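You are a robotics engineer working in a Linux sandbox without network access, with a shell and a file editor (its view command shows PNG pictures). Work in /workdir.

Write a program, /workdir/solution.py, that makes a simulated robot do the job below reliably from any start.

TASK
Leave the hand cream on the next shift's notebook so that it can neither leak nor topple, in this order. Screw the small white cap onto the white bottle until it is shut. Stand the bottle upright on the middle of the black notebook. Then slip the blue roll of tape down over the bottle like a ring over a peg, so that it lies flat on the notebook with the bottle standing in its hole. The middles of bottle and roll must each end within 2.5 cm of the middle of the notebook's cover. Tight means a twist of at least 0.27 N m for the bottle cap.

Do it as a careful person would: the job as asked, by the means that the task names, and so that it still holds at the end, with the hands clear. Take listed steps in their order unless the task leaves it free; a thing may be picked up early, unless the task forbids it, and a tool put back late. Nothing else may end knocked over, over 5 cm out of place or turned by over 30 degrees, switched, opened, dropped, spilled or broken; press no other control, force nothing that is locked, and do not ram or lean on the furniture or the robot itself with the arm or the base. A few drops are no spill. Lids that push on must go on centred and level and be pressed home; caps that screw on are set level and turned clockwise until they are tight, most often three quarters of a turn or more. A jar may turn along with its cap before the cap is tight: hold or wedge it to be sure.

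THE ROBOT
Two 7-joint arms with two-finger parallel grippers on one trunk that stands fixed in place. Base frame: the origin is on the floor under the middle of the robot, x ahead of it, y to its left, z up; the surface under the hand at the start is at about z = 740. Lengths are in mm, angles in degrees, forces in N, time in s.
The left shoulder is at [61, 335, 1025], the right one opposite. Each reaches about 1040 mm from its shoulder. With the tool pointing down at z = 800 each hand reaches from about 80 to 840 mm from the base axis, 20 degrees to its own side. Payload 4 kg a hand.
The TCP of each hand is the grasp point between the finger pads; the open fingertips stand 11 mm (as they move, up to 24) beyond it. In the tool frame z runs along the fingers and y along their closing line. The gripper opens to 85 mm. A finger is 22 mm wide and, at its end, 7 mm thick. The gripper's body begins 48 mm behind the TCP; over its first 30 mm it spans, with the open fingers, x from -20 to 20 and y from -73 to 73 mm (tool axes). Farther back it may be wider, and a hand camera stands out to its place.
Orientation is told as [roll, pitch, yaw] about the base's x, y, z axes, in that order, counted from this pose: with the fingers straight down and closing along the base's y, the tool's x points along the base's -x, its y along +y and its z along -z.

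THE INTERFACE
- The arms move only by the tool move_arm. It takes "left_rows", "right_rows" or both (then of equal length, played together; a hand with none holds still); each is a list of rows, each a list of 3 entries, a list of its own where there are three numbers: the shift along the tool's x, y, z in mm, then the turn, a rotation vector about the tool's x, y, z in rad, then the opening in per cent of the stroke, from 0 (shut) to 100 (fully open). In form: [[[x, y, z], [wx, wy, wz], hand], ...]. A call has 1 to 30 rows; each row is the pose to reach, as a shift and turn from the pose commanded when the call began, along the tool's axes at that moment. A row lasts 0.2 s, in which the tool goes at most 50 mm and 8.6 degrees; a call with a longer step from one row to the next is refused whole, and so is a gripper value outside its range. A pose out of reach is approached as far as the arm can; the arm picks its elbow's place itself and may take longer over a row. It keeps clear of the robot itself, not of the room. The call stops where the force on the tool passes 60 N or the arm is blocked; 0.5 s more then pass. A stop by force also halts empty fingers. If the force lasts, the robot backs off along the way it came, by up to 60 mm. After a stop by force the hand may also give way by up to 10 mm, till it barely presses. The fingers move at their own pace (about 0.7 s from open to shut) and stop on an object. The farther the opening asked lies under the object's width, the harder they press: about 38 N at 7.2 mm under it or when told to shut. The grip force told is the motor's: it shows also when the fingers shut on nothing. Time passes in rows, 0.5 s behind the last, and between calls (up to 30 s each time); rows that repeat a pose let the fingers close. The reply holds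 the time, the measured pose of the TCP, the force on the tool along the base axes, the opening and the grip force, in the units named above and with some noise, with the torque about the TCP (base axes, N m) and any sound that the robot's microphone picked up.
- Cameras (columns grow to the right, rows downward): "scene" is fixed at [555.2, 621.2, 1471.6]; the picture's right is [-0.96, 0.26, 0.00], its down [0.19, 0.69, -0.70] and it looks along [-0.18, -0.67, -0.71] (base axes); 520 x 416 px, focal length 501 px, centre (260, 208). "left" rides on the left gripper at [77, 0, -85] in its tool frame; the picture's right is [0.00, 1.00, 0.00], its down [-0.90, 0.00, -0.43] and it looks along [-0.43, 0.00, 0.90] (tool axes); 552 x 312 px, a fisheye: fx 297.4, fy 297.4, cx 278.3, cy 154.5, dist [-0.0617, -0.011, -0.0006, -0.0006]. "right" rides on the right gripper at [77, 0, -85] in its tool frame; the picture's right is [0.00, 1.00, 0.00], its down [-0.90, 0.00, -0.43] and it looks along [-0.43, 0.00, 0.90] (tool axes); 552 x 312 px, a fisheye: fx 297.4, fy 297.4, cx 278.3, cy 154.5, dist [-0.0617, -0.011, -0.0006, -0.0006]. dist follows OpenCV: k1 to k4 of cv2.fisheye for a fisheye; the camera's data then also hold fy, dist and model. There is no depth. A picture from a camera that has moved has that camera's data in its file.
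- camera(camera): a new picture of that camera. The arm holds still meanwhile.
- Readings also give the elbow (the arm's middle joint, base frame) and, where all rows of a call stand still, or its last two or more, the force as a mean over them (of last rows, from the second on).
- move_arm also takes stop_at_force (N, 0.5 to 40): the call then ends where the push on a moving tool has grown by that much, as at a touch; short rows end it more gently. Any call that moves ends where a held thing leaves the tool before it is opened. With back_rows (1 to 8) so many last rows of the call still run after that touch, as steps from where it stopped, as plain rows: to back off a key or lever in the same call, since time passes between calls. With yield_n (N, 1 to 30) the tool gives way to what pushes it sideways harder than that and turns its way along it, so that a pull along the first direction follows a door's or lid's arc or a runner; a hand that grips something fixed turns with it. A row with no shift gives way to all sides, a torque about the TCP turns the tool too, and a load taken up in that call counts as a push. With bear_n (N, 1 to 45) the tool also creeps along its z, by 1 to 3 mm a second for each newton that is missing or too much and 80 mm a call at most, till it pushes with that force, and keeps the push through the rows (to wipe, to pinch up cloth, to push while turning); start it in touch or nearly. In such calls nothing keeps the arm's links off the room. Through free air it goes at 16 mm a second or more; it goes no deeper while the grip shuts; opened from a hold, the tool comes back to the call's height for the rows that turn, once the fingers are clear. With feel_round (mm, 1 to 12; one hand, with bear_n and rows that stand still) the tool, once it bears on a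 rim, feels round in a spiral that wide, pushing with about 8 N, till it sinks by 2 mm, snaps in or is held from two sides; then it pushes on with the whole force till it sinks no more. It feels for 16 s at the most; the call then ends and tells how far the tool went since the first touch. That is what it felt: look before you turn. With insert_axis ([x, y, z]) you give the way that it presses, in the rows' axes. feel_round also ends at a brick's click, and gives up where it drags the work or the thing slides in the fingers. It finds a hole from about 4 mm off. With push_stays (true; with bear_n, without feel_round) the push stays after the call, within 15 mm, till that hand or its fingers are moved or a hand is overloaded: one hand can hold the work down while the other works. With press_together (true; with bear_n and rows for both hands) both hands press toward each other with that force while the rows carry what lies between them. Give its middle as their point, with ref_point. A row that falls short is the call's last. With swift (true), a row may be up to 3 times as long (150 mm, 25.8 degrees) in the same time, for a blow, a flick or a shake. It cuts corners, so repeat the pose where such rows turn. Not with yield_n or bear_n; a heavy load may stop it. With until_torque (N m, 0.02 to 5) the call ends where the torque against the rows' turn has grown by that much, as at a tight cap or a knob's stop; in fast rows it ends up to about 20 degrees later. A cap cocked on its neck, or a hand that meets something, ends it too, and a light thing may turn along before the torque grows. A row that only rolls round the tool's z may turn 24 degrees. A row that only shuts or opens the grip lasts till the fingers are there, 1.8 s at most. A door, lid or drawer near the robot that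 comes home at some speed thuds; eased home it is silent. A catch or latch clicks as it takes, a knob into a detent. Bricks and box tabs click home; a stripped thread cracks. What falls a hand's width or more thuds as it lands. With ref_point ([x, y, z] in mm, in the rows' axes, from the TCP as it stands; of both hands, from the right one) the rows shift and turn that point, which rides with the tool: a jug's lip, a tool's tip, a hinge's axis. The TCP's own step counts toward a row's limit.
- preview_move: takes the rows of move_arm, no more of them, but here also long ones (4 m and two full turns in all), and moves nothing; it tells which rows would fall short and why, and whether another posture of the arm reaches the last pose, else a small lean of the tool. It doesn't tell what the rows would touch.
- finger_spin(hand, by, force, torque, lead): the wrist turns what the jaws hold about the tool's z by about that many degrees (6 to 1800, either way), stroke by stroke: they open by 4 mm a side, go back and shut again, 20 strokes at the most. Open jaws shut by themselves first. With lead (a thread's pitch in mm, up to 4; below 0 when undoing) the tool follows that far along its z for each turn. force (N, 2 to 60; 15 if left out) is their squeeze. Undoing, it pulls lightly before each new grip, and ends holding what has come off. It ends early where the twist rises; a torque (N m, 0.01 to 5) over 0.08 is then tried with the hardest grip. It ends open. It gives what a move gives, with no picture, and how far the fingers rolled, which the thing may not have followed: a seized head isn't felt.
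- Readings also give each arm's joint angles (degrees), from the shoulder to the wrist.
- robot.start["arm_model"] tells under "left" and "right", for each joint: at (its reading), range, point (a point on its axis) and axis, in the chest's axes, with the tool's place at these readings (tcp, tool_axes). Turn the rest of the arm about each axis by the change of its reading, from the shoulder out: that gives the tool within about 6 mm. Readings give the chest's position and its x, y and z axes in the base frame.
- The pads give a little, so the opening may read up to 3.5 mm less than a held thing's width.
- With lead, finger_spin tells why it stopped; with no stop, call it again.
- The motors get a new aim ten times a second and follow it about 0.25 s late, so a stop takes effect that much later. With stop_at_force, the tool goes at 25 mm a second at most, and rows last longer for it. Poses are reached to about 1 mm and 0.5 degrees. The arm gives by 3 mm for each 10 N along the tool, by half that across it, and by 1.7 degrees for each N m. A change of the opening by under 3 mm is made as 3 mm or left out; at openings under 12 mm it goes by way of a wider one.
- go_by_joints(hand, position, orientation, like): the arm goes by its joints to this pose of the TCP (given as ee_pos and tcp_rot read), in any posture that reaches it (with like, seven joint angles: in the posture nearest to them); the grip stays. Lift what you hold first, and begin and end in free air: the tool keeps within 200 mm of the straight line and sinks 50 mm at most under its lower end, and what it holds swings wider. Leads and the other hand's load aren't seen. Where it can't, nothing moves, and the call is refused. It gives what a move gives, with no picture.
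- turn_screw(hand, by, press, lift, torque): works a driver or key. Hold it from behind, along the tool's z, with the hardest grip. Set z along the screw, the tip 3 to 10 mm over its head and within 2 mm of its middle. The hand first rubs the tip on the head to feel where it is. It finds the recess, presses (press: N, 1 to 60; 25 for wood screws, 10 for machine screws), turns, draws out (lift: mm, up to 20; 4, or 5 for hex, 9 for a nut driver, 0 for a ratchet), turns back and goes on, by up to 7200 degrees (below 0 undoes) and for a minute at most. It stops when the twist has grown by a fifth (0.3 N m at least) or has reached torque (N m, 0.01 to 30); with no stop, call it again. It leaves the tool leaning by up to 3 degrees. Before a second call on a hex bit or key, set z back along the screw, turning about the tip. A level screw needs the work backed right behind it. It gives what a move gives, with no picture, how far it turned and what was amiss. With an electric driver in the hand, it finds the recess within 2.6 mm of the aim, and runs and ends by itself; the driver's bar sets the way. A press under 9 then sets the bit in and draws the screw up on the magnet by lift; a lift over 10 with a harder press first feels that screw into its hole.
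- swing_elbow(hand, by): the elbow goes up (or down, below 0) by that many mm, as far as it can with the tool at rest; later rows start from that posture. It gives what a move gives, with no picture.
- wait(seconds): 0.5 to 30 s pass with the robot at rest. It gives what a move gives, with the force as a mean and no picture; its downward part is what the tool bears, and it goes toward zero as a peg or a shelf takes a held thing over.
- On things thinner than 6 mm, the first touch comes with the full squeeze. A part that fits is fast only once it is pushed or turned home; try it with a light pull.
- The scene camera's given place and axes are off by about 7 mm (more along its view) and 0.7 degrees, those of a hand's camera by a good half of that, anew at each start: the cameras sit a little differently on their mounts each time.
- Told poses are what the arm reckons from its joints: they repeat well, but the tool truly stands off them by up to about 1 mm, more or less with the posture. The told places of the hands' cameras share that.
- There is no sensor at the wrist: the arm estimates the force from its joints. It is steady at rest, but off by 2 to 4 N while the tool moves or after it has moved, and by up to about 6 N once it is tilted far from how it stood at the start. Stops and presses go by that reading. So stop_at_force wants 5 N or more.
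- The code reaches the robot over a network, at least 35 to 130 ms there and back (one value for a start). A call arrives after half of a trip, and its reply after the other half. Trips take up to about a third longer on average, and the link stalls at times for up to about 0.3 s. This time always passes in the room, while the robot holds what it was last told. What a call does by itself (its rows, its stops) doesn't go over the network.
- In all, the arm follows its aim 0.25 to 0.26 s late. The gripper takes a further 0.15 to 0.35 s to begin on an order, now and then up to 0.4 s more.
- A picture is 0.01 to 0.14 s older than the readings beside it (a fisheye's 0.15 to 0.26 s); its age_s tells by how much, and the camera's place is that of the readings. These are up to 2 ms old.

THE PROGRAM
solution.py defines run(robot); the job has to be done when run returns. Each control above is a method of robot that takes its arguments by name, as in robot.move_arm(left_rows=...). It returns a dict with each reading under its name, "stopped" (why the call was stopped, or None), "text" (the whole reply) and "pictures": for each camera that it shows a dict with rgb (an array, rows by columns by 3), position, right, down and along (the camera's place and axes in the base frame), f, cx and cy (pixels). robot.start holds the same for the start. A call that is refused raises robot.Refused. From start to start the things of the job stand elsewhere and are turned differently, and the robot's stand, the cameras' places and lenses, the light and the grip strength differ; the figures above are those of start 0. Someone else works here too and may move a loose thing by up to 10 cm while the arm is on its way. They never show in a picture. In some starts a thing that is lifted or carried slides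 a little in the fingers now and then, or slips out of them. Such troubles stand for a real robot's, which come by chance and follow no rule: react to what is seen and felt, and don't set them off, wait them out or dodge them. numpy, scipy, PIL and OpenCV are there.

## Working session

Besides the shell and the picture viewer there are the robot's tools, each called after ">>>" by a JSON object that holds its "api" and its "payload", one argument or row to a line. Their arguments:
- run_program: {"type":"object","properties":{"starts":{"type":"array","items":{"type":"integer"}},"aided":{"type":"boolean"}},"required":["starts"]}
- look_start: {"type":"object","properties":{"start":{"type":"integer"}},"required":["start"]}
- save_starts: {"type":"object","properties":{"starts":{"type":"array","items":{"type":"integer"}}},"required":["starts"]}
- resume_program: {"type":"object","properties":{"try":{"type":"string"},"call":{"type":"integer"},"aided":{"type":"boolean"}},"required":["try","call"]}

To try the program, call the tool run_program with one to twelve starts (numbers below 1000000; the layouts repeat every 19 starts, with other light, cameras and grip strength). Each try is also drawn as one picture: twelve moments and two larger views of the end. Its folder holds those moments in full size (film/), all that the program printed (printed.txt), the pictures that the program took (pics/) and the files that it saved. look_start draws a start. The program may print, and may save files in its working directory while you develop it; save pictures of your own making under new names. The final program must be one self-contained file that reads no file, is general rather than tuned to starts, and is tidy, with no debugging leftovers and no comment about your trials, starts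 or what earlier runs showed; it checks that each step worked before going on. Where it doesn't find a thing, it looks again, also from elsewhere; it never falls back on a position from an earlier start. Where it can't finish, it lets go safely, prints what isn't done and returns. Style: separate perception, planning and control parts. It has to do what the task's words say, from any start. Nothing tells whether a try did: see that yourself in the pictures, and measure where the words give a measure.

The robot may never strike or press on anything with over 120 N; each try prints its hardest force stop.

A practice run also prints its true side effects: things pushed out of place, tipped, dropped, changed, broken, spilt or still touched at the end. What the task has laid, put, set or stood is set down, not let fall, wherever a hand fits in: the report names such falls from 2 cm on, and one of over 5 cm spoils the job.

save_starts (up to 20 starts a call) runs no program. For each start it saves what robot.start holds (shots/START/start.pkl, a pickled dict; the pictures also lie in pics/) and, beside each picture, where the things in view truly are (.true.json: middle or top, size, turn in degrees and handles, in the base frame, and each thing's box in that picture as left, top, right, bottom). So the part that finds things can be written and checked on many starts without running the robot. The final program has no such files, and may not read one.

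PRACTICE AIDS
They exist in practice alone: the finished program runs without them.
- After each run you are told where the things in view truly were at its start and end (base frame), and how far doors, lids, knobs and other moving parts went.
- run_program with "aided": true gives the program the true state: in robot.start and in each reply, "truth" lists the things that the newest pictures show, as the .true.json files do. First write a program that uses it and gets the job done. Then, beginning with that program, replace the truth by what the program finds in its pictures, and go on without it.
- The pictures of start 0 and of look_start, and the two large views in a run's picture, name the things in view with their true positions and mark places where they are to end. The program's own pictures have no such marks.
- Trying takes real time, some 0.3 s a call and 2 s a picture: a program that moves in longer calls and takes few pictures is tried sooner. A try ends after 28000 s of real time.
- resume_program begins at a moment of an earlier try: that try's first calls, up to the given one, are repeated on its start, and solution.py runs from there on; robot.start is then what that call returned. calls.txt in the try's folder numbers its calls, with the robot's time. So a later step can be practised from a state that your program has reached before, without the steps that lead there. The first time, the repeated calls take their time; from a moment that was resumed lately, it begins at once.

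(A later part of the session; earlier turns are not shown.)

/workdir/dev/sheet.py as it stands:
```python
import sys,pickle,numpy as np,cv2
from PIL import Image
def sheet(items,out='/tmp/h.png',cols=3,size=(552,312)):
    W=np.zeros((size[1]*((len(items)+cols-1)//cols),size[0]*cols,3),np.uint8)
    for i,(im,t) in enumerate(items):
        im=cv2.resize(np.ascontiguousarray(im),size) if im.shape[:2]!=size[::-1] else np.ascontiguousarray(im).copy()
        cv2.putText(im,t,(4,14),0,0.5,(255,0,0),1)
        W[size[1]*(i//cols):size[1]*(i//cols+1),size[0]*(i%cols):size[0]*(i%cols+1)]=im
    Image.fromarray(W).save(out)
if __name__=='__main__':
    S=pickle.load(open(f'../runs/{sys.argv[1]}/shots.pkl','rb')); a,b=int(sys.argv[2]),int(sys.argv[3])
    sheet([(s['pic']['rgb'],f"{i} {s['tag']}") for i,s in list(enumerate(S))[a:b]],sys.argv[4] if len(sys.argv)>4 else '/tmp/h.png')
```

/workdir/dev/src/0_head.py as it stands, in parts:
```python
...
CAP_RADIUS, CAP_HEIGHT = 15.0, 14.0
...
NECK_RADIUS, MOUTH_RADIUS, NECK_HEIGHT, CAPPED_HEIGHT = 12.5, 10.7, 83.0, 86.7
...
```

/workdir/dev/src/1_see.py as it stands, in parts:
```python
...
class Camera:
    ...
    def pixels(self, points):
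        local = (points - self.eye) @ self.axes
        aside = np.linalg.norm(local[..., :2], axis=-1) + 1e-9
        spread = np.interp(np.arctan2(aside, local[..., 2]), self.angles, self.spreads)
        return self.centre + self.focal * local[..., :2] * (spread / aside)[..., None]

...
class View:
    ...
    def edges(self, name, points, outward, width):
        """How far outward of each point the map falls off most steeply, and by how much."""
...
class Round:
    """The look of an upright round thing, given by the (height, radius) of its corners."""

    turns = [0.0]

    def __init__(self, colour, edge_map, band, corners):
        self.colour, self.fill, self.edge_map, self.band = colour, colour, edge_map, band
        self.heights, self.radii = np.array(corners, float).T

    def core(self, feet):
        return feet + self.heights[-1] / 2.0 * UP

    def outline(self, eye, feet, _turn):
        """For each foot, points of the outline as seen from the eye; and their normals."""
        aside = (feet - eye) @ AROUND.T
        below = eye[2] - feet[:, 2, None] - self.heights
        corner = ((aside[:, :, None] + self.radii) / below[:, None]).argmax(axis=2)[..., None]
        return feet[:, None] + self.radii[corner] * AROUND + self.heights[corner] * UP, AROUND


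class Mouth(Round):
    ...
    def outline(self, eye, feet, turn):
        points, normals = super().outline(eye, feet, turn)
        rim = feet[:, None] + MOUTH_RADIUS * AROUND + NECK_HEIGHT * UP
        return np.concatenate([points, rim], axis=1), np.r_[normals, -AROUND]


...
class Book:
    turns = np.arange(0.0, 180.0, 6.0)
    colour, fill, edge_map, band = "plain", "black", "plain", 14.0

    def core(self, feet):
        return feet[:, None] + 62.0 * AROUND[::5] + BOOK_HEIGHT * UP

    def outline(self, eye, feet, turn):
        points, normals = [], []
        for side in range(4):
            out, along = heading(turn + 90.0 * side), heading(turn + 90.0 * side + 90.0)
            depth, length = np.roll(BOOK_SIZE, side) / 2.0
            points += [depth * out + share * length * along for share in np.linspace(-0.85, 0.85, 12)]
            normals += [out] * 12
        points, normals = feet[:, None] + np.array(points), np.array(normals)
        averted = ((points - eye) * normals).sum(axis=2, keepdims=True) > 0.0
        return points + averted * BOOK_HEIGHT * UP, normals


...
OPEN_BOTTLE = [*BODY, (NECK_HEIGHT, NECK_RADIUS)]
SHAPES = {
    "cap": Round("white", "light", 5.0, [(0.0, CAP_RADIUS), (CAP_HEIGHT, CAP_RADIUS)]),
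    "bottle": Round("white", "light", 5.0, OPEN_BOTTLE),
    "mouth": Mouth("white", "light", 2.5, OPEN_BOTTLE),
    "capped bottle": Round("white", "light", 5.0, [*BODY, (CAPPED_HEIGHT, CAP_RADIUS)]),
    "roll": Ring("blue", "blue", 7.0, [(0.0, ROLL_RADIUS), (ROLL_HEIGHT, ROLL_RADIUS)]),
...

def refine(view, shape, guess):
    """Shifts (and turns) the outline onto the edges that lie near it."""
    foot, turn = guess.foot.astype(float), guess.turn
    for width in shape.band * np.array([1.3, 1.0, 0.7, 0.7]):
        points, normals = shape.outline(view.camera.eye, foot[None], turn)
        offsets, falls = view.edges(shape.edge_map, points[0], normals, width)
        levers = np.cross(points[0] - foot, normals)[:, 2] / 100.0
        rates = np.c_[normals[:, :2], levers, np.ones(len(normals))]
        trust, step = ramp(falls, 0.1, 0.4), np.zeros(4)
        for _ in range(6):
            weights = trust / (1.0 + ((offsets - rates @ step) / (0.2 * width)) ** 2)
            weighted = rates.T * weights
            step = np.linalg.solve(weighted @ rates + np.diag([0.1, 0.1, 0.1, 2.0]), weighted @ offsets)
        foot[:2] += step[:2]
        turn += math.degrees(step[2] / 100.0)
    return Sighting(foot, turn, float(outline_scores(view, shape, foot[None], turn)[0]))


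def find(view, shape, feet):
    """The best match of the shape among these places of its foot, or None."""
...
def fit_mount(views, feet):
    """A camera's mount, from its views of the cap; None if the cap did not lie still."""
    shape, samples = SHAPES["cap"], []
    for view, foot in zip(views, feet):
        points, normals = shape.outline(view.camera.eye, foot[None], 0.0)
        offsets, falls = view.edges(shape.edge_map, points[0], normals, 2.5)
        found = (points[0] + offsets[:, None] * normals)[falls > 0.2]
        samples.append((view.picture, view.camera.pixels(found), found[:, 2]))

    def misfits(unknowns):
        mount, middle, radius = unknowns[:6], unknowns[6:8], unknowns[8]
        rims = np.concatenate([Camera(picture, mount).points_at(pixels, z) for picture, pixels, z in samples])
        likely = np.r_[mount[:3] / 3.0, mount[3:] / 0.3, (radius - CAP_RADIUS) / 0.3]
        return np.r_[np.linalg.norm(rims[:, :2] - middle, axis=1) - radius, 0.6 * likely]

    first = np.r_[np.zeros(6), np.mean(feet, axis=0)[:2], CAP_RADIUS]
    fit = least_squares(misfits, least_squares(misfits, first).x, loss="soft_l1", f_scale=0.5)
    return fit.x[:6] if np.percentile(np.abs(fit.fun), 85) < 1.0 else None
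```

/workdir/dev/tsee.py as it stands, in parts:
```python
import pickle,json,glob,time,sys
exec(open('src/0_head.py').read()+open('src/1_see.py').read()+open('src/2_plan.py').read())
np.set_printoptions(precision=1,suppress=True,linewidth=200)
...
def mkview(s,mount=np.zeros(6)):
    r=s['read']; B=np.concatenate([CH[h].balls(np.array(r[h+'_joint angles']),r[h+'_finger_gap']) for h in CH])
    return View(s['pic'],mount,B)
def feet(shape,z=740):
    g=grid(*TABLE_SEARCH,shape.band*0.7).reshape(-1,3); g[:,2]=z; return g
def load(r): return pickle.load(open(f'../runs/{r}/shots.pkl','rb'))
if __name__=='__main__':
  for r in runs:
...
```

```bash
cd /workdir/dev; cat > tcal.py <<'EOF'
exec(open('tsee.py').read().split("if __name__")[0])
from sheet import sheet
items=[]
for r in runs:
    S=load(r); cal=[s for s in S if s['tag']=='calib']; vs=[mkview(s) for s in cal]
    fs=[find(v,SHAPES['cap'],feet(SHAPES['cap'])) for v in vs]
    print(r,[(f.foot[:2]-s['truth']['cap']['centre'][:2],round(f.score,2)) if f else None for f,s in zip(fs,cal)],[s['truth']['cap']['centre'][:2] for s in cal])
    for v,f in zip(vs,fs):
        if not f: continue
        sh=SHAPES['cap']; P,N=sh.outline(v.camera.eye,f.foot[None],0); o,fl=v.edges('light',P[0],N,2.5)
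        px=v.camera.pixels(P[0]); e=v.camera.pixels(P[0]+o[:,None]*N); c=px.mean(0).round().astype(int)
        im=cv2.resize(v.picture['rgb'][c[1]-32:c[1]+32,c[0]-32:c[0]+32],(256,256),interpolation=cv2.INTER_CUBIC)
        for a,b in zip(px,e):
            cv2.circle(im,tuple(((a-c+32.5)*4).astype(int)),1,(255,0,0),-1); cv2.circle(im,tuple(((b-c+32.5)*4).astype(int)),1,(0,200,0),-1)
        items.append((im,r[4:]))
sheet(items,'/tmp/h.png',6,(256,256))
EOF
python tcal.py
```

```text
006_start17 [(array([ 0.7, -1.8]), 1.0), (array([3.3, 2.8]), 1.0), (array([-0.9,  6.1]), 1.0)] [[560.0, 320.0], [560.0, 320.0], [560.0, 320.0]]
007_start1 [(array([-3.3,  1.1]), 1.0), (array([-1.6, -0.9]), 1.0), (array([ 0.3, -0.1]), 1.0), (array([0.6, 2.9]), 1.0)] [[560.0, 220.0], [560.0, 220.0], [560.0, 220.0], [560.0, 220.0]]
007_start6 [(array([3.8, 0.6]), 1.0), (array([0.5, 5.2]), 0.98), (array([-3.5,  1.2]), 1.0), (array([ 0.2, -2. ]), 1.0)] [[560.0, 220.0], [560.0, 220.0], [560.0, 220.0], [560.0, 220.0]]
007_start7 [(array([-3.9, -3.5]), 0.97), (array([ 2.1, -2.4]), 1.0), (array([2.2, 4.2]), 1.0)] [[560.0, 320.0], [560.0, 320.0], [560.0, 320.0]]
007_start11 [(array([5.1, 1.1]), 1.0), (array([0.8, 5.6]), 0.99), (array([-2.7, -2.3]), 0.9), (array([ 1.2, -3.8]), 1.0)] [[510.0, 220.0], [510.0, 220.0], [510.0, 220.0], [510.0, 220.0]]
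007_start18 [(array([-3.5,  2.5]), 1.0), (array([-2.1, -1.3]), 0.96), (array([ 1.9, -1.7]), 1.0), (array([2.5, 3.2]), 1.0)] [[510.0, 220.0], [510.0, 220.0], [510.0, 220.0], [510.0, 220.0]]
```

View /tmp/h.png

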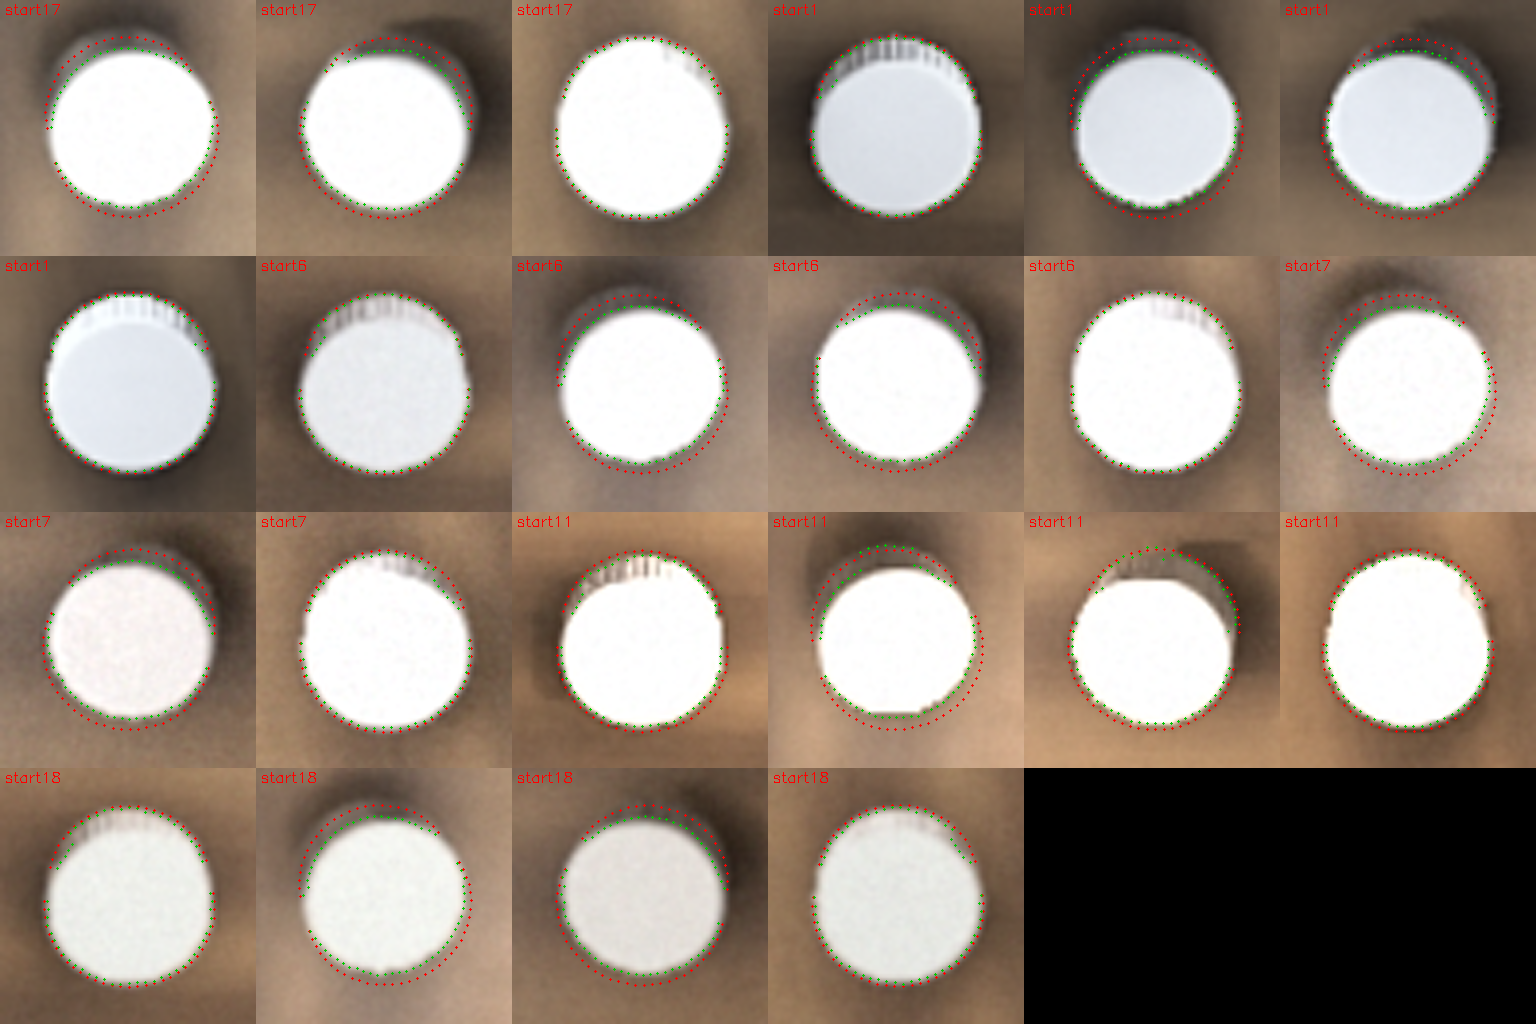

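```bash
cd /workdir/dev; python - <<'EOF'
s=open('src/1_see.py').read()
s=s.replace('''    """The look of an upright round thing, given by the (height, radius) of its corners."""

    turns = [0.0]

    def __init__(self, colour, edge_map, band, corners):
        self.colour, self.fill, self.edge_map, self.band = colour, colour, edge_map, band
        self.heights, self.radii = np.array(corners, float).T
''','''    """The look of an upright round thing, given by the (height, radius) of its corners.

    `band` is how far to either side of the outline its colour is judged.  Edges lower
    than `crisp_from` may lie in shade, so the thing is not measured by them.
    """

    turns = [0.0]

    def __init__(self, colour, edge_map, band, corners, crisp_from=0.0):
        self.colour, self.fill, self.edge_map, self.band = colour, colour, edge_map, band
        self.heights, self.radii = np.array(corners, float).T
        self.crisp_from = crisp_from
''')
s=s.replace('''    colour, fill, edge_map, band = "plain", "black", "plain", 14.0
''','''    colour, fill, edge_map, band, crisp_from = "plain", "black", "plain", 14.0, 0.0
''')
s=s.replace('''[(0.0, CAP_RADIUS), (CAP_HEIGHT, CAP_RADIUS)]),''','''[(0.0, CAP_RADIUS), (CAP_HEIGHT, CAP_RADIUS)], CAP_HEIGHT),''')
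s=s.replace('''2.5, OPEN_BOTTLE),''','''2.0, OPEN_BOTTLE, NECK_HEIGHT),''')
s=s.replace('''def refine(view, shape, guess):''','''def crisp_edges(view, shape, foot, turn, width):
    """Points and normals of the outline, how far outward its edges lie, and their strength."""
    points, normals = shape.outline(view.camera.eye, foot[None], turn)
    crisp = points[0, :, 2] > foot[2] + shape.crisp_from - 0.1
    points, normals = points[0, crisp], normals[crisp]
    return points, normals, *view.edges(shape.edge_map, points, normals, width)


def refine(view, shape, guess):''')
s=s.replace('''        points, normals = shape.outline(view.camera.eye, foot[None], turn)
        offsets, falls = view.edges(shape.edge_map, points[0], normals, width)
        levers = np.cross(points[0] - foot, normals)[:, 2] / 100.0
''','''        points, normals, offsets, falls = crisp_edges(view, shape, foot, turn, width)
        levers = np.cross(points - foot, normals)[:, 2] / 100.0
''')
s=s.replace('''    shape, samples = SHAPES["cap"], []
    for view, foot in zip(views, feet):
        points, normals = shape.outline(view.camera.eye, foot[None], 0.0)
        offsets, falls = view.edges(shape.edge_map, points[0], normals, 2.5)
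        found = (points[0] + offsets[:, None] * normals)[falls > 0.2]
''','''    samples = []
    for view, foot in zip(views, feet):
        points, normals, offsets, falls = crisp_edges(view, SHAPES["cap"], foot, 0.0, 2.5)
        found = (points + offsets[:, None] * normals)[falls > 0.2]
''')
s=s.replace('''    return fit.x[:6] if''','''    if DEBUG: print('fit', fit.x[6:].round(2).tolist(), np.percentile(np.abs(fit.fun), [50, 85]).round(2).tolist())
    return fit.x[:6] if''')
open('src/1_see.py','w').write(s)
EOF
sed -i '1a DEBUG=True' tsee.py; python tsee.py 2>&1 | cut -c1-170
```

```text
fit [559.72, 321.1, 15.03] [0.09, 0.21]
===== 006_start17 mount [1.44, 4.5, -0.61, -0.08, 0.02, -0.19] [array([ 1.7, -3.8]), array([4.9, 2.1]), array([-0.8,  6.4])]
survey_r    rol [-3.3  3.3] 1.00 edges (240.0, 832.0) 
survey_l    cap [1.2 1.5] 1.00 bot [1.9 0.4] 1.00 edges (244.0, 840.0) 
survey_l2   bot [1.7 2. ] 0.97 not [3.5 3.4] 1.00 rol [ 1.1 -0.3] 0.93 edges (244.0, 840.0) 
calib       cap [-0.3  1.1] 1.00 
calib       cap [-0.3  1.1] 0.99 bot [-1.2 -1.3] 0.84 
calib       cap [-0.3  1.1] 1.00 bot [-0.2 -0.2] 0.64 
bottle_top  bot [0.1 0.9] 0.94 not [2.2 4.1] 1.00 
bottle_pre  cap [   0.5 -168.2] 0.61!!! bot [0.6 1.3] 0.88 not [2.5 3.4] 0.91 
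bottle_near cap [   0.3 -167.7] 0.62!!! bot [0.5 1.2] 0.88 not [2.3 2.8] 0.78 
bottle_held cap [  -1.5 -166.5] 0.75!!! bot [1.1 1.1] 0.74 not [3.9 3.2] 0.64 
mouth       bot [0.8 0.5] 0.79 M [0.5 0.4] not [4.9 1.6] 0.63 
cap_hover   cap [-0.   0.9] 1.00 
cap_near    cap [-0.5  1. ] 1.00 
cap_held    cap [-0.4 -0.2] 0.62 
capped_top  bot [-0.2  0.9] 0.77 not [1.9 1.6] 0.61 
book        not [4.4 3.9] 0.92 rol [1.5 5.3] 0.98 
carry_l     not [3.3 4.6] 0.92 
stood       not [3.5 4.3] 0.92 
roll_hover  rol [0.2 3.8] 1.00 
roll_near   rol [0.3 2.8] 1.00 
roll_held   rol [0.3 3.1] 0.80 
roll_over   rol [2.9 6.5] 0.88 
roll_over_l not [3.3 4.6] 0.92 
roll_low    rol [3.3 6.9] 0.59 
roll_down   rol [-0.2  3.6] 0.61 
end_r       rol [-1.  3.] 0.89 
end         not [3.4 4.5] 0.89 
fit [559.55, 220.27, 14.93] [0.09, 0.19]
===== 007_start1 mount [-0.93, 2.78, -2.25, -0.05, 0.02, 0.43] [array([-3.5,  1.1]), array([-0.5, -3.1]), array([ 2.4, -0.9]), array([0.8, 3.2])]
survey_r    rol [2. 1.] 1.00 edges (248.0, 836.0) 
survey_l    cap [-0.1  0.8] 1.00 edges (244.0, 840.0) 
survey_l2   not [-2.3 -3.8] 0.98 rol [-1.1 -0.3] 1.00 edges (244.0, 840.0) 
calib       cap [-0.5  0.4] 1.00 not [-4.8 -3.2] 0.57 
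calib       cap [-0.4  0.2] 0.99 
calib       cap [-0.4  0.3] 0.99 rol [-4.7  0. ] 0.85 
calib       cap [-0.4  0.3] 1.00 bot [-2.   1.1] 0.77 
bottle_top  cap [ 1.1 -0. ] 0.94 bot [-0.8  0.5] 1.00 not [-2.8 -0.6] 0.67 
bottle_pre  cap [1. 0.] 0.92 bot [-0.8  0.4] 0.98 
bottle_near cap [ 1.1 -0. ] 0.95 bot [-0.7  0.4] 0.98 
bottle_held cap [1.  0.1] 0.95 bot [-0.6  0.4] 0.82 
carry_l     cap [-0.3  0.5] 0.73 bot [-1.1  0.4] 0.88 
mouth       cap [ 1.6 -1. ] 1.00 bot [-0.4 -0.5] 0.85 M [-0.4 -0.8] 
cap_hover   cap [-0.5  0.4] 1.00 
cap_near    cap [-1.1 -0.3] 1.00 
cap_held    cap [-1.2 -1.2] 0.67 
capped_top  bot [-0.7  0.2] 0.82 not [-2.4 -4.4] 0.66 
book        not [-3.3 -0.6] 1.00 rol [-1.6  2.6] 1.00 
roll_hover  rol [1.1 2. ] 1.00 
roll_near   rol [1.3 0.4] 1.00 
roll_held   rol [1.9 1.3] 0.80 
roll_over   rol [1.8 1.2] 0.78 
roll_down   rol [1.9 1.2] 0.60 
end_r       rol [0.3 1.5] 0.86 
fit [561.02, 220.57, 14.96] [0.09, 0.2]
===== 007_start6 mount [0.08, -1.86, -3.29, 0.07, 0.01, 0.1] [array([3.5, 0.6]), array([1.5, 2.9]), array([-1.4,  0.4]), array([ 0.3, -1.8])]
survey_r    rol [-0.2 -1.7] 0.80 edges (244.0, 836.0) 
survey_l    cap [0.7 2.8] 1.00 bot [1.1 3. ] 0.90 edges (244.0, 840.0) 
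survey_l2   bot [1.2 1.1] 0.84 not [1.3 6.9] 1.00 rol [1.7 3.1] 0.69 edges (244.0, 840.0) 
calib       cap [1.1 0.7] 1.00 bot [ 1.5 -2.8] 0.64 
calib       cap [1.  0.5] 0.96 
calib       cap [1.1 0.6] 0.99 bot [ 0.6 -1.4] 0.73 
calib       cap [0.9 0.6] 1.00 
bottle_top  bot [0.9 0.3] 0.92 not [0.9 5. ] 0.97 
bottle_pre  cap [ -90.1 -231.9] 0.55!!! bot [0.5 0.7] 0.89 not [-0.1  4.2] 0.93 
bottle_near cap [ -90.4 -232. ] 0.55!!! bot [0.6 0.6] 0.91 not [-0.1  4.1] 0.82 
bottle_held cap [ -88.8 -231. ] 0.61!!! bot [0.1 0.8] 0.71 not [-0.3  3.9] 0.82 
mouth       bot [ 0.6 -0.1] 0.81 M [ 0.7 -0.3] not [1.3 2.4] 0.59 
cap_hover   cap [0.8 0.7] 1.00 not [1.9 2.5] 0.59 
cap_near    cap [ 0.7 -0.2] 1.00 
cap_held    cap [ 0.7 -0.6] 0.67 
capped_top  bot [0.8 0.5] 0.86 not [0.2 4.8] 0.93 
book        bot [-0.3  0.9] 0.96 not [-0.6  6.8] 1.00 rol [0.3 4.3] 0.96 
carry_l     bot [0.5 3.2] 0.56 not [0.4 5.7] 0.75 
stood       bot [1.6 2.3] 0.64 not [0.4 5.4] 0.77 
roll_hover  rol [ 1.2 -0.9] 0.96 
roll_near   rol [ 1.5 -1.1] 1.00 
roll_held   rol [ 0.9 -0.3] 0.80 
roll_over   rol [ 1.1 -0.6] 0.78 
roll_over_l bot [1.5 2.4] 0.61 not [-0.3  3.7] 0.83 
roll_low    rol [ 1.7 -0.7] 0.57 
roll_down   rol [ 1.6 -0. ] 0.56 
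end_r       rol [ 1.3 -0.9] 0.85 
end         not [0.6 5.5] 0.77 rol [0.4 5.5] 0.57 
fit [559.01, 319.78, 14.84] [0.11, 0.24]
===== 007_start7 mount [-2.31, 4.6, -1.03, -0.09, -0.05, 0.12] [array([-2.9, -5.5]), array([ 4.1, -3.1]), array([2.3, 4.5])]
survey_r    rol [ 0.4 -0.1] 0.91 edges (240.0, 840.0) 
survey_l    cap [-1.6 -0.5] 1.00 bot [-0.6 -0.9] 0.99 not [-2.9  0.8] 1.00 edges (244.0, 836.0) 
survey_l2   not [-4.5 -2.2] 1.00 rol [-3. -3.] 0.78 edges (240.0, 836.0) 
calib       cap [-1.  -0.2] 0.95 bot [-1.5  0.1] 0.69 
calib       cap [-1.  -0.2] 1.00 not [-6.4 -7. ] 0.62 
calib       cap [-1.  -0.1] 1.00 bot [-0.6 -1.1] 0.94 
bottle_top  cap [ 0.4 -1.3] 0.69 bot [-0.9 -1.3] 0.86 
bottle_pre  cap [-0.4 -0.3] 0.64 bot [-1.1 -0.5] 0.57 
bottle_near cap [-0.4 -0.2] 0.63 bot [-1.1 -0.4] 0.58 
bottle_held cap [-0.3 -0.3] 0.63 
cap_hover   cap [-1.4  0.1] 1.00 bot [-1.1 -0.7] 0.67 
cap_near    cap [-0.8  0.3] 1.00 
cap_held    cap [-1.1  0.5] 0.72 
capped_top  bot [-0.5 -0.5] 0.72 
fit [511.13, 219.95, 14.84] [0.12, 0.24]
===== 007_start11 mount [-0.55, -2.22, -11.25, 0.09, -0.11, 0.02] [array([4.6, 1. ]), array([1.8, 3.2]), array([-2.1, -2.5]), array([ 1.3, -3.3])]
survey_r    rol [2.9 1.4] 0.80 edges (192.0, 792.0) 
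survey_l    cap [0.2 2.4] 1.00 bot [0.7 0.6] 0.77 not [3.7 8.2] 0.94!!! edges (188.0, 788.0) 
survey_l2   not [2.9 3.5] 1.00 edges (188.0, 788.0) 
calib       cap [1.3 0. ] 1.00 
calib       cap [ 1.1 -0.1] 0.88 
calib       cap [ 1.2 -0.2] 0.92 not [1.6 1.9] 0.64 
calib       cap [1.  0.1] 1.00 bot [ 1.6 -1.3] 0.79 
bottle_top  cap [1.6 2.9] 1.00 bot [1.  0.8] 0.89 
bottle_pre  cap [1.1 2.1] 0.99 bot [0.7 0.1] 0.77 
bottle_near cap [1.1 2.1] 0.99 bot [0.7 0.1] 0.76 
bottle_held cap [73.7 82.7] 0.75!!! bot [ 1.1 -0.4] 0.66 
carry_l     cap [-0.9  3.1] 1.00 not [-38.9   8.4] 0.58!!! 
mouth       cap [1.8 0.7] 0.90 bot [ 1.7 -0.9] 0.78 M [ 1.6 -0.9] 
cap_hover   cap [0.8 0.2] 1.00 bot [ 1.3 -1.2] 0.94 
cap_near    cap [ 1.  -0.4] 1.00 bot [ 1.6 -2. ] 0.64 
cap_held    cap [ 1.4 -0.6] 0.72 bot [ 1.6 -2.5] 0.62 
capped_top  bot [ 1.3 -0.2] 0.83 
book        not [4.8 1.4] 1.00 
carry_l     bot [0.8 5.9] 0.64 not [1.8 6.9] 0.75 
stood       bot [0.4 4.4] 0.71 not [1.7 7.4] 0.77 
roll_hover  rol [3.3 0.3] 1.00 
roll_near   rol [3.2 0.4] 0.88 
roll_held   rol [ 3.4 -0.5] 0.71 
roll_over   rol [0.6 1.2] 0.78 
roll_over_l bot [0.5 4.1] 0.67 not [1.2 7. ] 0.80 
roll_low    rol [-3.2  3.1] 0.58 
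roll_down   rol [1.1 1.4] 0.58 
end_r       rol [0.9 0.9] 0.87 
end         not [-0.7  7.6] 0.71 rol [1.2 5.8] 0.82 
fit [510.15, 220.28, 14.85] [0.12, 0.25]
===== 007_start18 mount [-1.89, 3.45, -2.88, -0.08, -0.03, -0.12] [array([-3.7,  2.5]), array([-1.1, -3.5]), array([ 4. , -2.4]), array([2.7, 3.6])]
survey_r    rol [2.8 4.9] 0.91 edges (192.0, 792.0) 
survey_l    cap [0. 1.] 1.00 not [2.6 5.9] 1.00 edges (188.0, 788.0) 
survey_l2   not [2.6 2.4] 1.00 edges (188.0, 788.0) 
calib       cap [0.1 0.5] 1.00 not [4.3 4. ] 0.75 
calib       cap [0.2 0.2] 0.95 
calib       cap [0.2 0.3] 1.00 not [3.6 2.8] 1.00 
calib       cap [0.1 0.2] 1.00 
bottle_top  bot [-0.5 -0.5] 0.90 not [-0.9  2.6] 1.00 
bottle_pre  cap [-304. -135.] 0.61!!! bot [-0.5 -0. ] 0.94 not [-0.6  2.5] 0.92 
bottle_near cap [-295.3 -138.4] 0.61!!! bot [-0.4 -0.1] 0.96 not [-0.4  2.6] 0.83 
bottle_held cap [-305.3 -136.1] 0.68!!! bot [-0.3  0.2] 0.70 not [-0.2  3.1] 0.94 
carry_l     cap [0.2 0.6] 1.00 bot [0.3 0.3] 0.92 not [-2.2  1.2] 0.58 
mouth       cap [-0.4  0.3] 1.00 bot [ 0.2 -0.2] 0.76 M [0.4 0.2] 
cap_hover   cap [0.1 0.7] 1.00 
cap_near    cap [-0.2  0.7] 1.00 
cap_held    cap [0.  0.9] 0.69 
capped_top  bot [ 0.1 -0.5] 0.87 not [-0.1  1.5] 0.58 
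book        not [2.7 2.5] 0.72 
carry_l     bot [0.1 1.2] 0.99 not [1.6 3.2] 0.97 
stood       bot [0.  0.5] 1.00 not [1.6 3.9] 0.94 
roll_hover  rol [3.7 1.1] 1.00 
roll_near   rol [3.4 1.5] 0.95 
roll_held   rol [3.1 0.2] 0.73 
roll_over   rol [1.5 3.6] 0.80 
roll_over_l bot [-0.  -0.3] 0.62 not [1.5 2.7] 0.92 rol [1.6 1.1] 0.59 
roll_low    rol [1.4 3.1] 0.57 
roll_down   rol [1.4 2.9] 0.60 
end_r       rol [0.8 3.4] 0.85 
end         bot [1.  1.3] 0.74 not [1.3 3.2] 0.89 rol [0.8 1.2] 0.84 
```

```bash
cd /workdir/dev; for r in 006_start17 007_start1 007_start6 007_start7 007_start11 007_start18; do echo $r $(grep '^twist' ../runs/$r/printed.txt | awk '{printf "%s:%s ",$2,$3}'); done; grep -n -A22 'look seated_r' ../runs/007_start7/printed.txt | cut -c1-150 | head -30; ls ../runs/007_start7; tail -5 ../runs/007_start7/calls.txt | cut -c1-200
cat > tbook.py <<'EOF'
exec(open('tsee.py').read().split("if __name__")[0]); DEBUG=False
class Cover(Book):
    def outline(self,eye,feet,turn):
        p,n=Book.outline(self,eye,feet,turn); p=p.copy(); p[...,2]=753; return p,n
E={}
for r in runs:
    S=load(r); vs=[mkview(s) for s in S if s['tag']=='calib']
    m=fit_mount(vs,[find(v,SHAPES['cap'],feet(SHAPES['cap'])).foot for v in vs])
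    for s in S:
        if s['tag'] not in('survey_l','survey_l2','book','stood','end','carry_l','bottle_top'): continue
        v=mkview(s,m); f=find(v,SHAPES['notebook'],feet(SHAPES['notebook']))
        if not f or f.score<.7: continue
        red=cv2.GaussianBlur(s['pic']['rgb'][...,0].astype(np.float32),(0,0),.7); w=np.median(red[v.maps['warmth']>.09])
        v.maps['dark']=2*(1-np.minimum(red/w,1.0))
        for k,(cls,em) in dict(plain=(Book,'plain'),black=(Book,'black'),dark=(Book,'dark'),cblack=(Cover,'black'),cdark=(Cover,'dark')).items():
            sh=cls(); sh.edge_map=em; g=refine(v,sh,f); E.setdefault(k,[]).append(g.foot[:2]-s['truth']['notebook']['centre'][:2])
for k,e in E.items(): e=np.array(e); print(k,len(e),e.mean(0),e.std(0),np.linalg.norm(e,axis=1).max().round(1))
EOF
python tbook.py
```

```text
006_start17 10:0.01 20:0.02 30:0.08 40:0.08 50:0.0 60:0.01 70:-0.01 80:-0.02 90:0.0 100:0.0 110:0.0 120:0.01 130:-0.03 140:-0.05 150:-0.04 160:-0.01 170:0.0 180:0.02 190:0.03 200:0.03 210:-0.01 220:-0.03 230:-0.03 240:-0.01 250:0.18 253:0.27 256:0.31 259:0.37 262:0.43 265:0.45
007_start1 30:0.01 60:0.11 90:0.01 120:0.11 150:-0.01 180:-0.19 210:0.04 220:0.05 230:0.04 240:0.0 250:0.25 253:0.3 256:0.37 259:0.43 262:0.37 265:0.45 268:0.42 271:0.43 274:0.5
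007_start6 30:0.06 60:0.05 90:-0.07 120:-0.07 150:0.04 180:0.04 210:0.14 213:0.1 223:0.09 233:0.09 243:0.1 253:0.24 256:0.3 259:0.18 262:0.18 265:0.24 268:0.2 271:0.12 274:0.26 277:0.21 280:0.54
007_start7 30:-0.07 60:-0.11 90:0.12 120:0.1 150:-0.21 180:-0.21 210:0.07 220:0.18 223:0.08 233:0.23 236:0.22 239:0.16 242:0.17 252:0.32 255:0.34 258:0.42 261:0.47
007_start11 30:0.02 60:0.07 90:-0.07 120:-0.01 150:0.01 180:0.04 210:-0.14 220:-0.11 230:-0.14 240:-0.13 250:0.29 253:0.31 256:0.37 259:0.43 262:0.52
007_start18 30:0.0 60:0.01 90:-0.03 120:-0.05 150:0.04 180:0.06 210:-0.06 220:-0.05 230:-0.06 240:-0.06 250:0.14 253:0.18 256:0.26 259:0.24 262:0.3 265:0.34 268:0.33 271:0.33 274:0.36 277:0.19 280:0.5
67:look seated_r
68-  move l 110.0 [722.1, 257.1, 843.0] [0.0, 0.0, -124.8] F [1.4, 0.8, 1.0] gap 38.4 q [-1, 61, -22, 45, 19, 76, -70]  
69-  move l 111.0 [722.0, 257.1, 842.6] [0.0, 0.0, -124.8] F [1.5, 0.7, 1.0] gap 38.4 q [-1, 62, -22, 45, 19, 76, -70]  
70-  move l 112.3 [722.1, 257.1, 842.8] [0.1, 0.0, -124.8] F [2.1, 1.1, 1.5] gap 29.6 q [-1, 62, -22, 46, 19, 76, -70]  
71-  move l 114.7 [721.9, 257.1, 842.5] [0.1, 0.0, -155.1] F [1.8, 0.9, 1.0] gap 29.6 q [-2, 62, -26, 45, 24, 76, -42]  
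72-twist 30 -0.07
73-  move l 117.0 [722.0, 257.1, 842.2] [0.0, 0.0, 175.1] F [-0.2, 0.6, 0.9] gap 29.6 q [-4, 63, -31, 45, 28, 77, -13]  
74-twist 60 -0.11
75-  move l 118.0 [722.0, 257.1, 842.1] [0.0, 0.0, 175.1] F [-0.1, 0.4, 0.6] gap 38.4 q [-4, 63, -31, 45, 28, 77, -13]  
76-  move l 121.3 [721.4, 257.5, 842.6] [0.3, 0.0, -124.8] F [1.9, 1.5, 0.0] gap 38.4 q [0, 61, -20, 46, 18, 75, -69]  
77-  move l 122.5 [721.5, 257.4, 842.6] [0.3, 0.0, -124.8] F [2.2, 1.3, 0.5] gap 29.2 q [0, 61, -20, 46, 18, 75, -69]  
78-  move l 124.8 [721.9, 257.2, 842.3] [0.3, 0.0, -154.8] F [2.8, -1.0, 0.6] gap 29.2 q [-2, 62, -26, 46, 24, 76, -42]  
79-twist 90 0.12
80-  move l 127.2 [722.0, 257.2, 842.0] [0.2, 0.0, 175.0] F [0.0, 1.6, 1.3] gap 29.2 q [-4, 63, -31, 45, 28, 77, -13]  
81-twist 120 0.1
82-  move l 128.1 [722.2, 257.2, 842.0] [0.2, 0.0, 175.0] F [0.2, 1.6, 1.0] gap 38.4 q [-4, 63, -31, 45, 28, 77, -13]  
83-  move l 131.4 [721.8, 257.5, 842.4] [0.3, -0.1, -125.1] F [2.9, 0.3, -0.8] gap 38.4 q [-1, 61, -20, 46, 18, 75, -69]  
84-  move l 132.6 [722.0, 257.4, 842.5] [0.3, -0.1, -125.1] F [2.8, 0.6, -0.1] gap 29.2 q [-1, 61, -20, 46, 18, 75, -69]  
85-  move l 134.9 [722.0, 257.2, 842.2] [0.3, 0.0, -154.7] F [2.5, -0.8, 2.4] gap 29.2 q [-3, 62, -27, 46, 24, 76, -42]  
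86-twist 150 -0.21
87-  move l 137.3 [722.3, 257.2, 841.9] [0.2, 0.0, 175.0] F [0.4, 0.6, 1.3] gap 29.2 q [-4, 63, -31, 45, 28, 77, -13]  
88-twist 180 -0.21
89-  move l 138.4 [722.3, 257.2, 841.9] [0.2, 0.0, 175.0] F [0.2, 0.7, 1.0] gap 38.4 q [-4, 63, -31, 45, 28, 77, -13]  
calls.txt
film
film.png
pics
printed.txt
shots.pkl
solution.py
95 162.3 s move_arm
96 162.3 s camera
97 164.1 s move_arm
98 165.4 s move_arm
99 165.5 s camera
plain 29 [1.2 3.9] [2.3 2.8] 9.0
black 29 [0.2 0.2] [5.2 4.9] 10.5
dark 29 [ 0.4 -1. ] [4.4 5.3] 10.0
cblack 29 [1.4 4.7] [2.5 2.7] 10.2
cdark 29 [1.2 2.6] [1.7 2.2] 8.1
```

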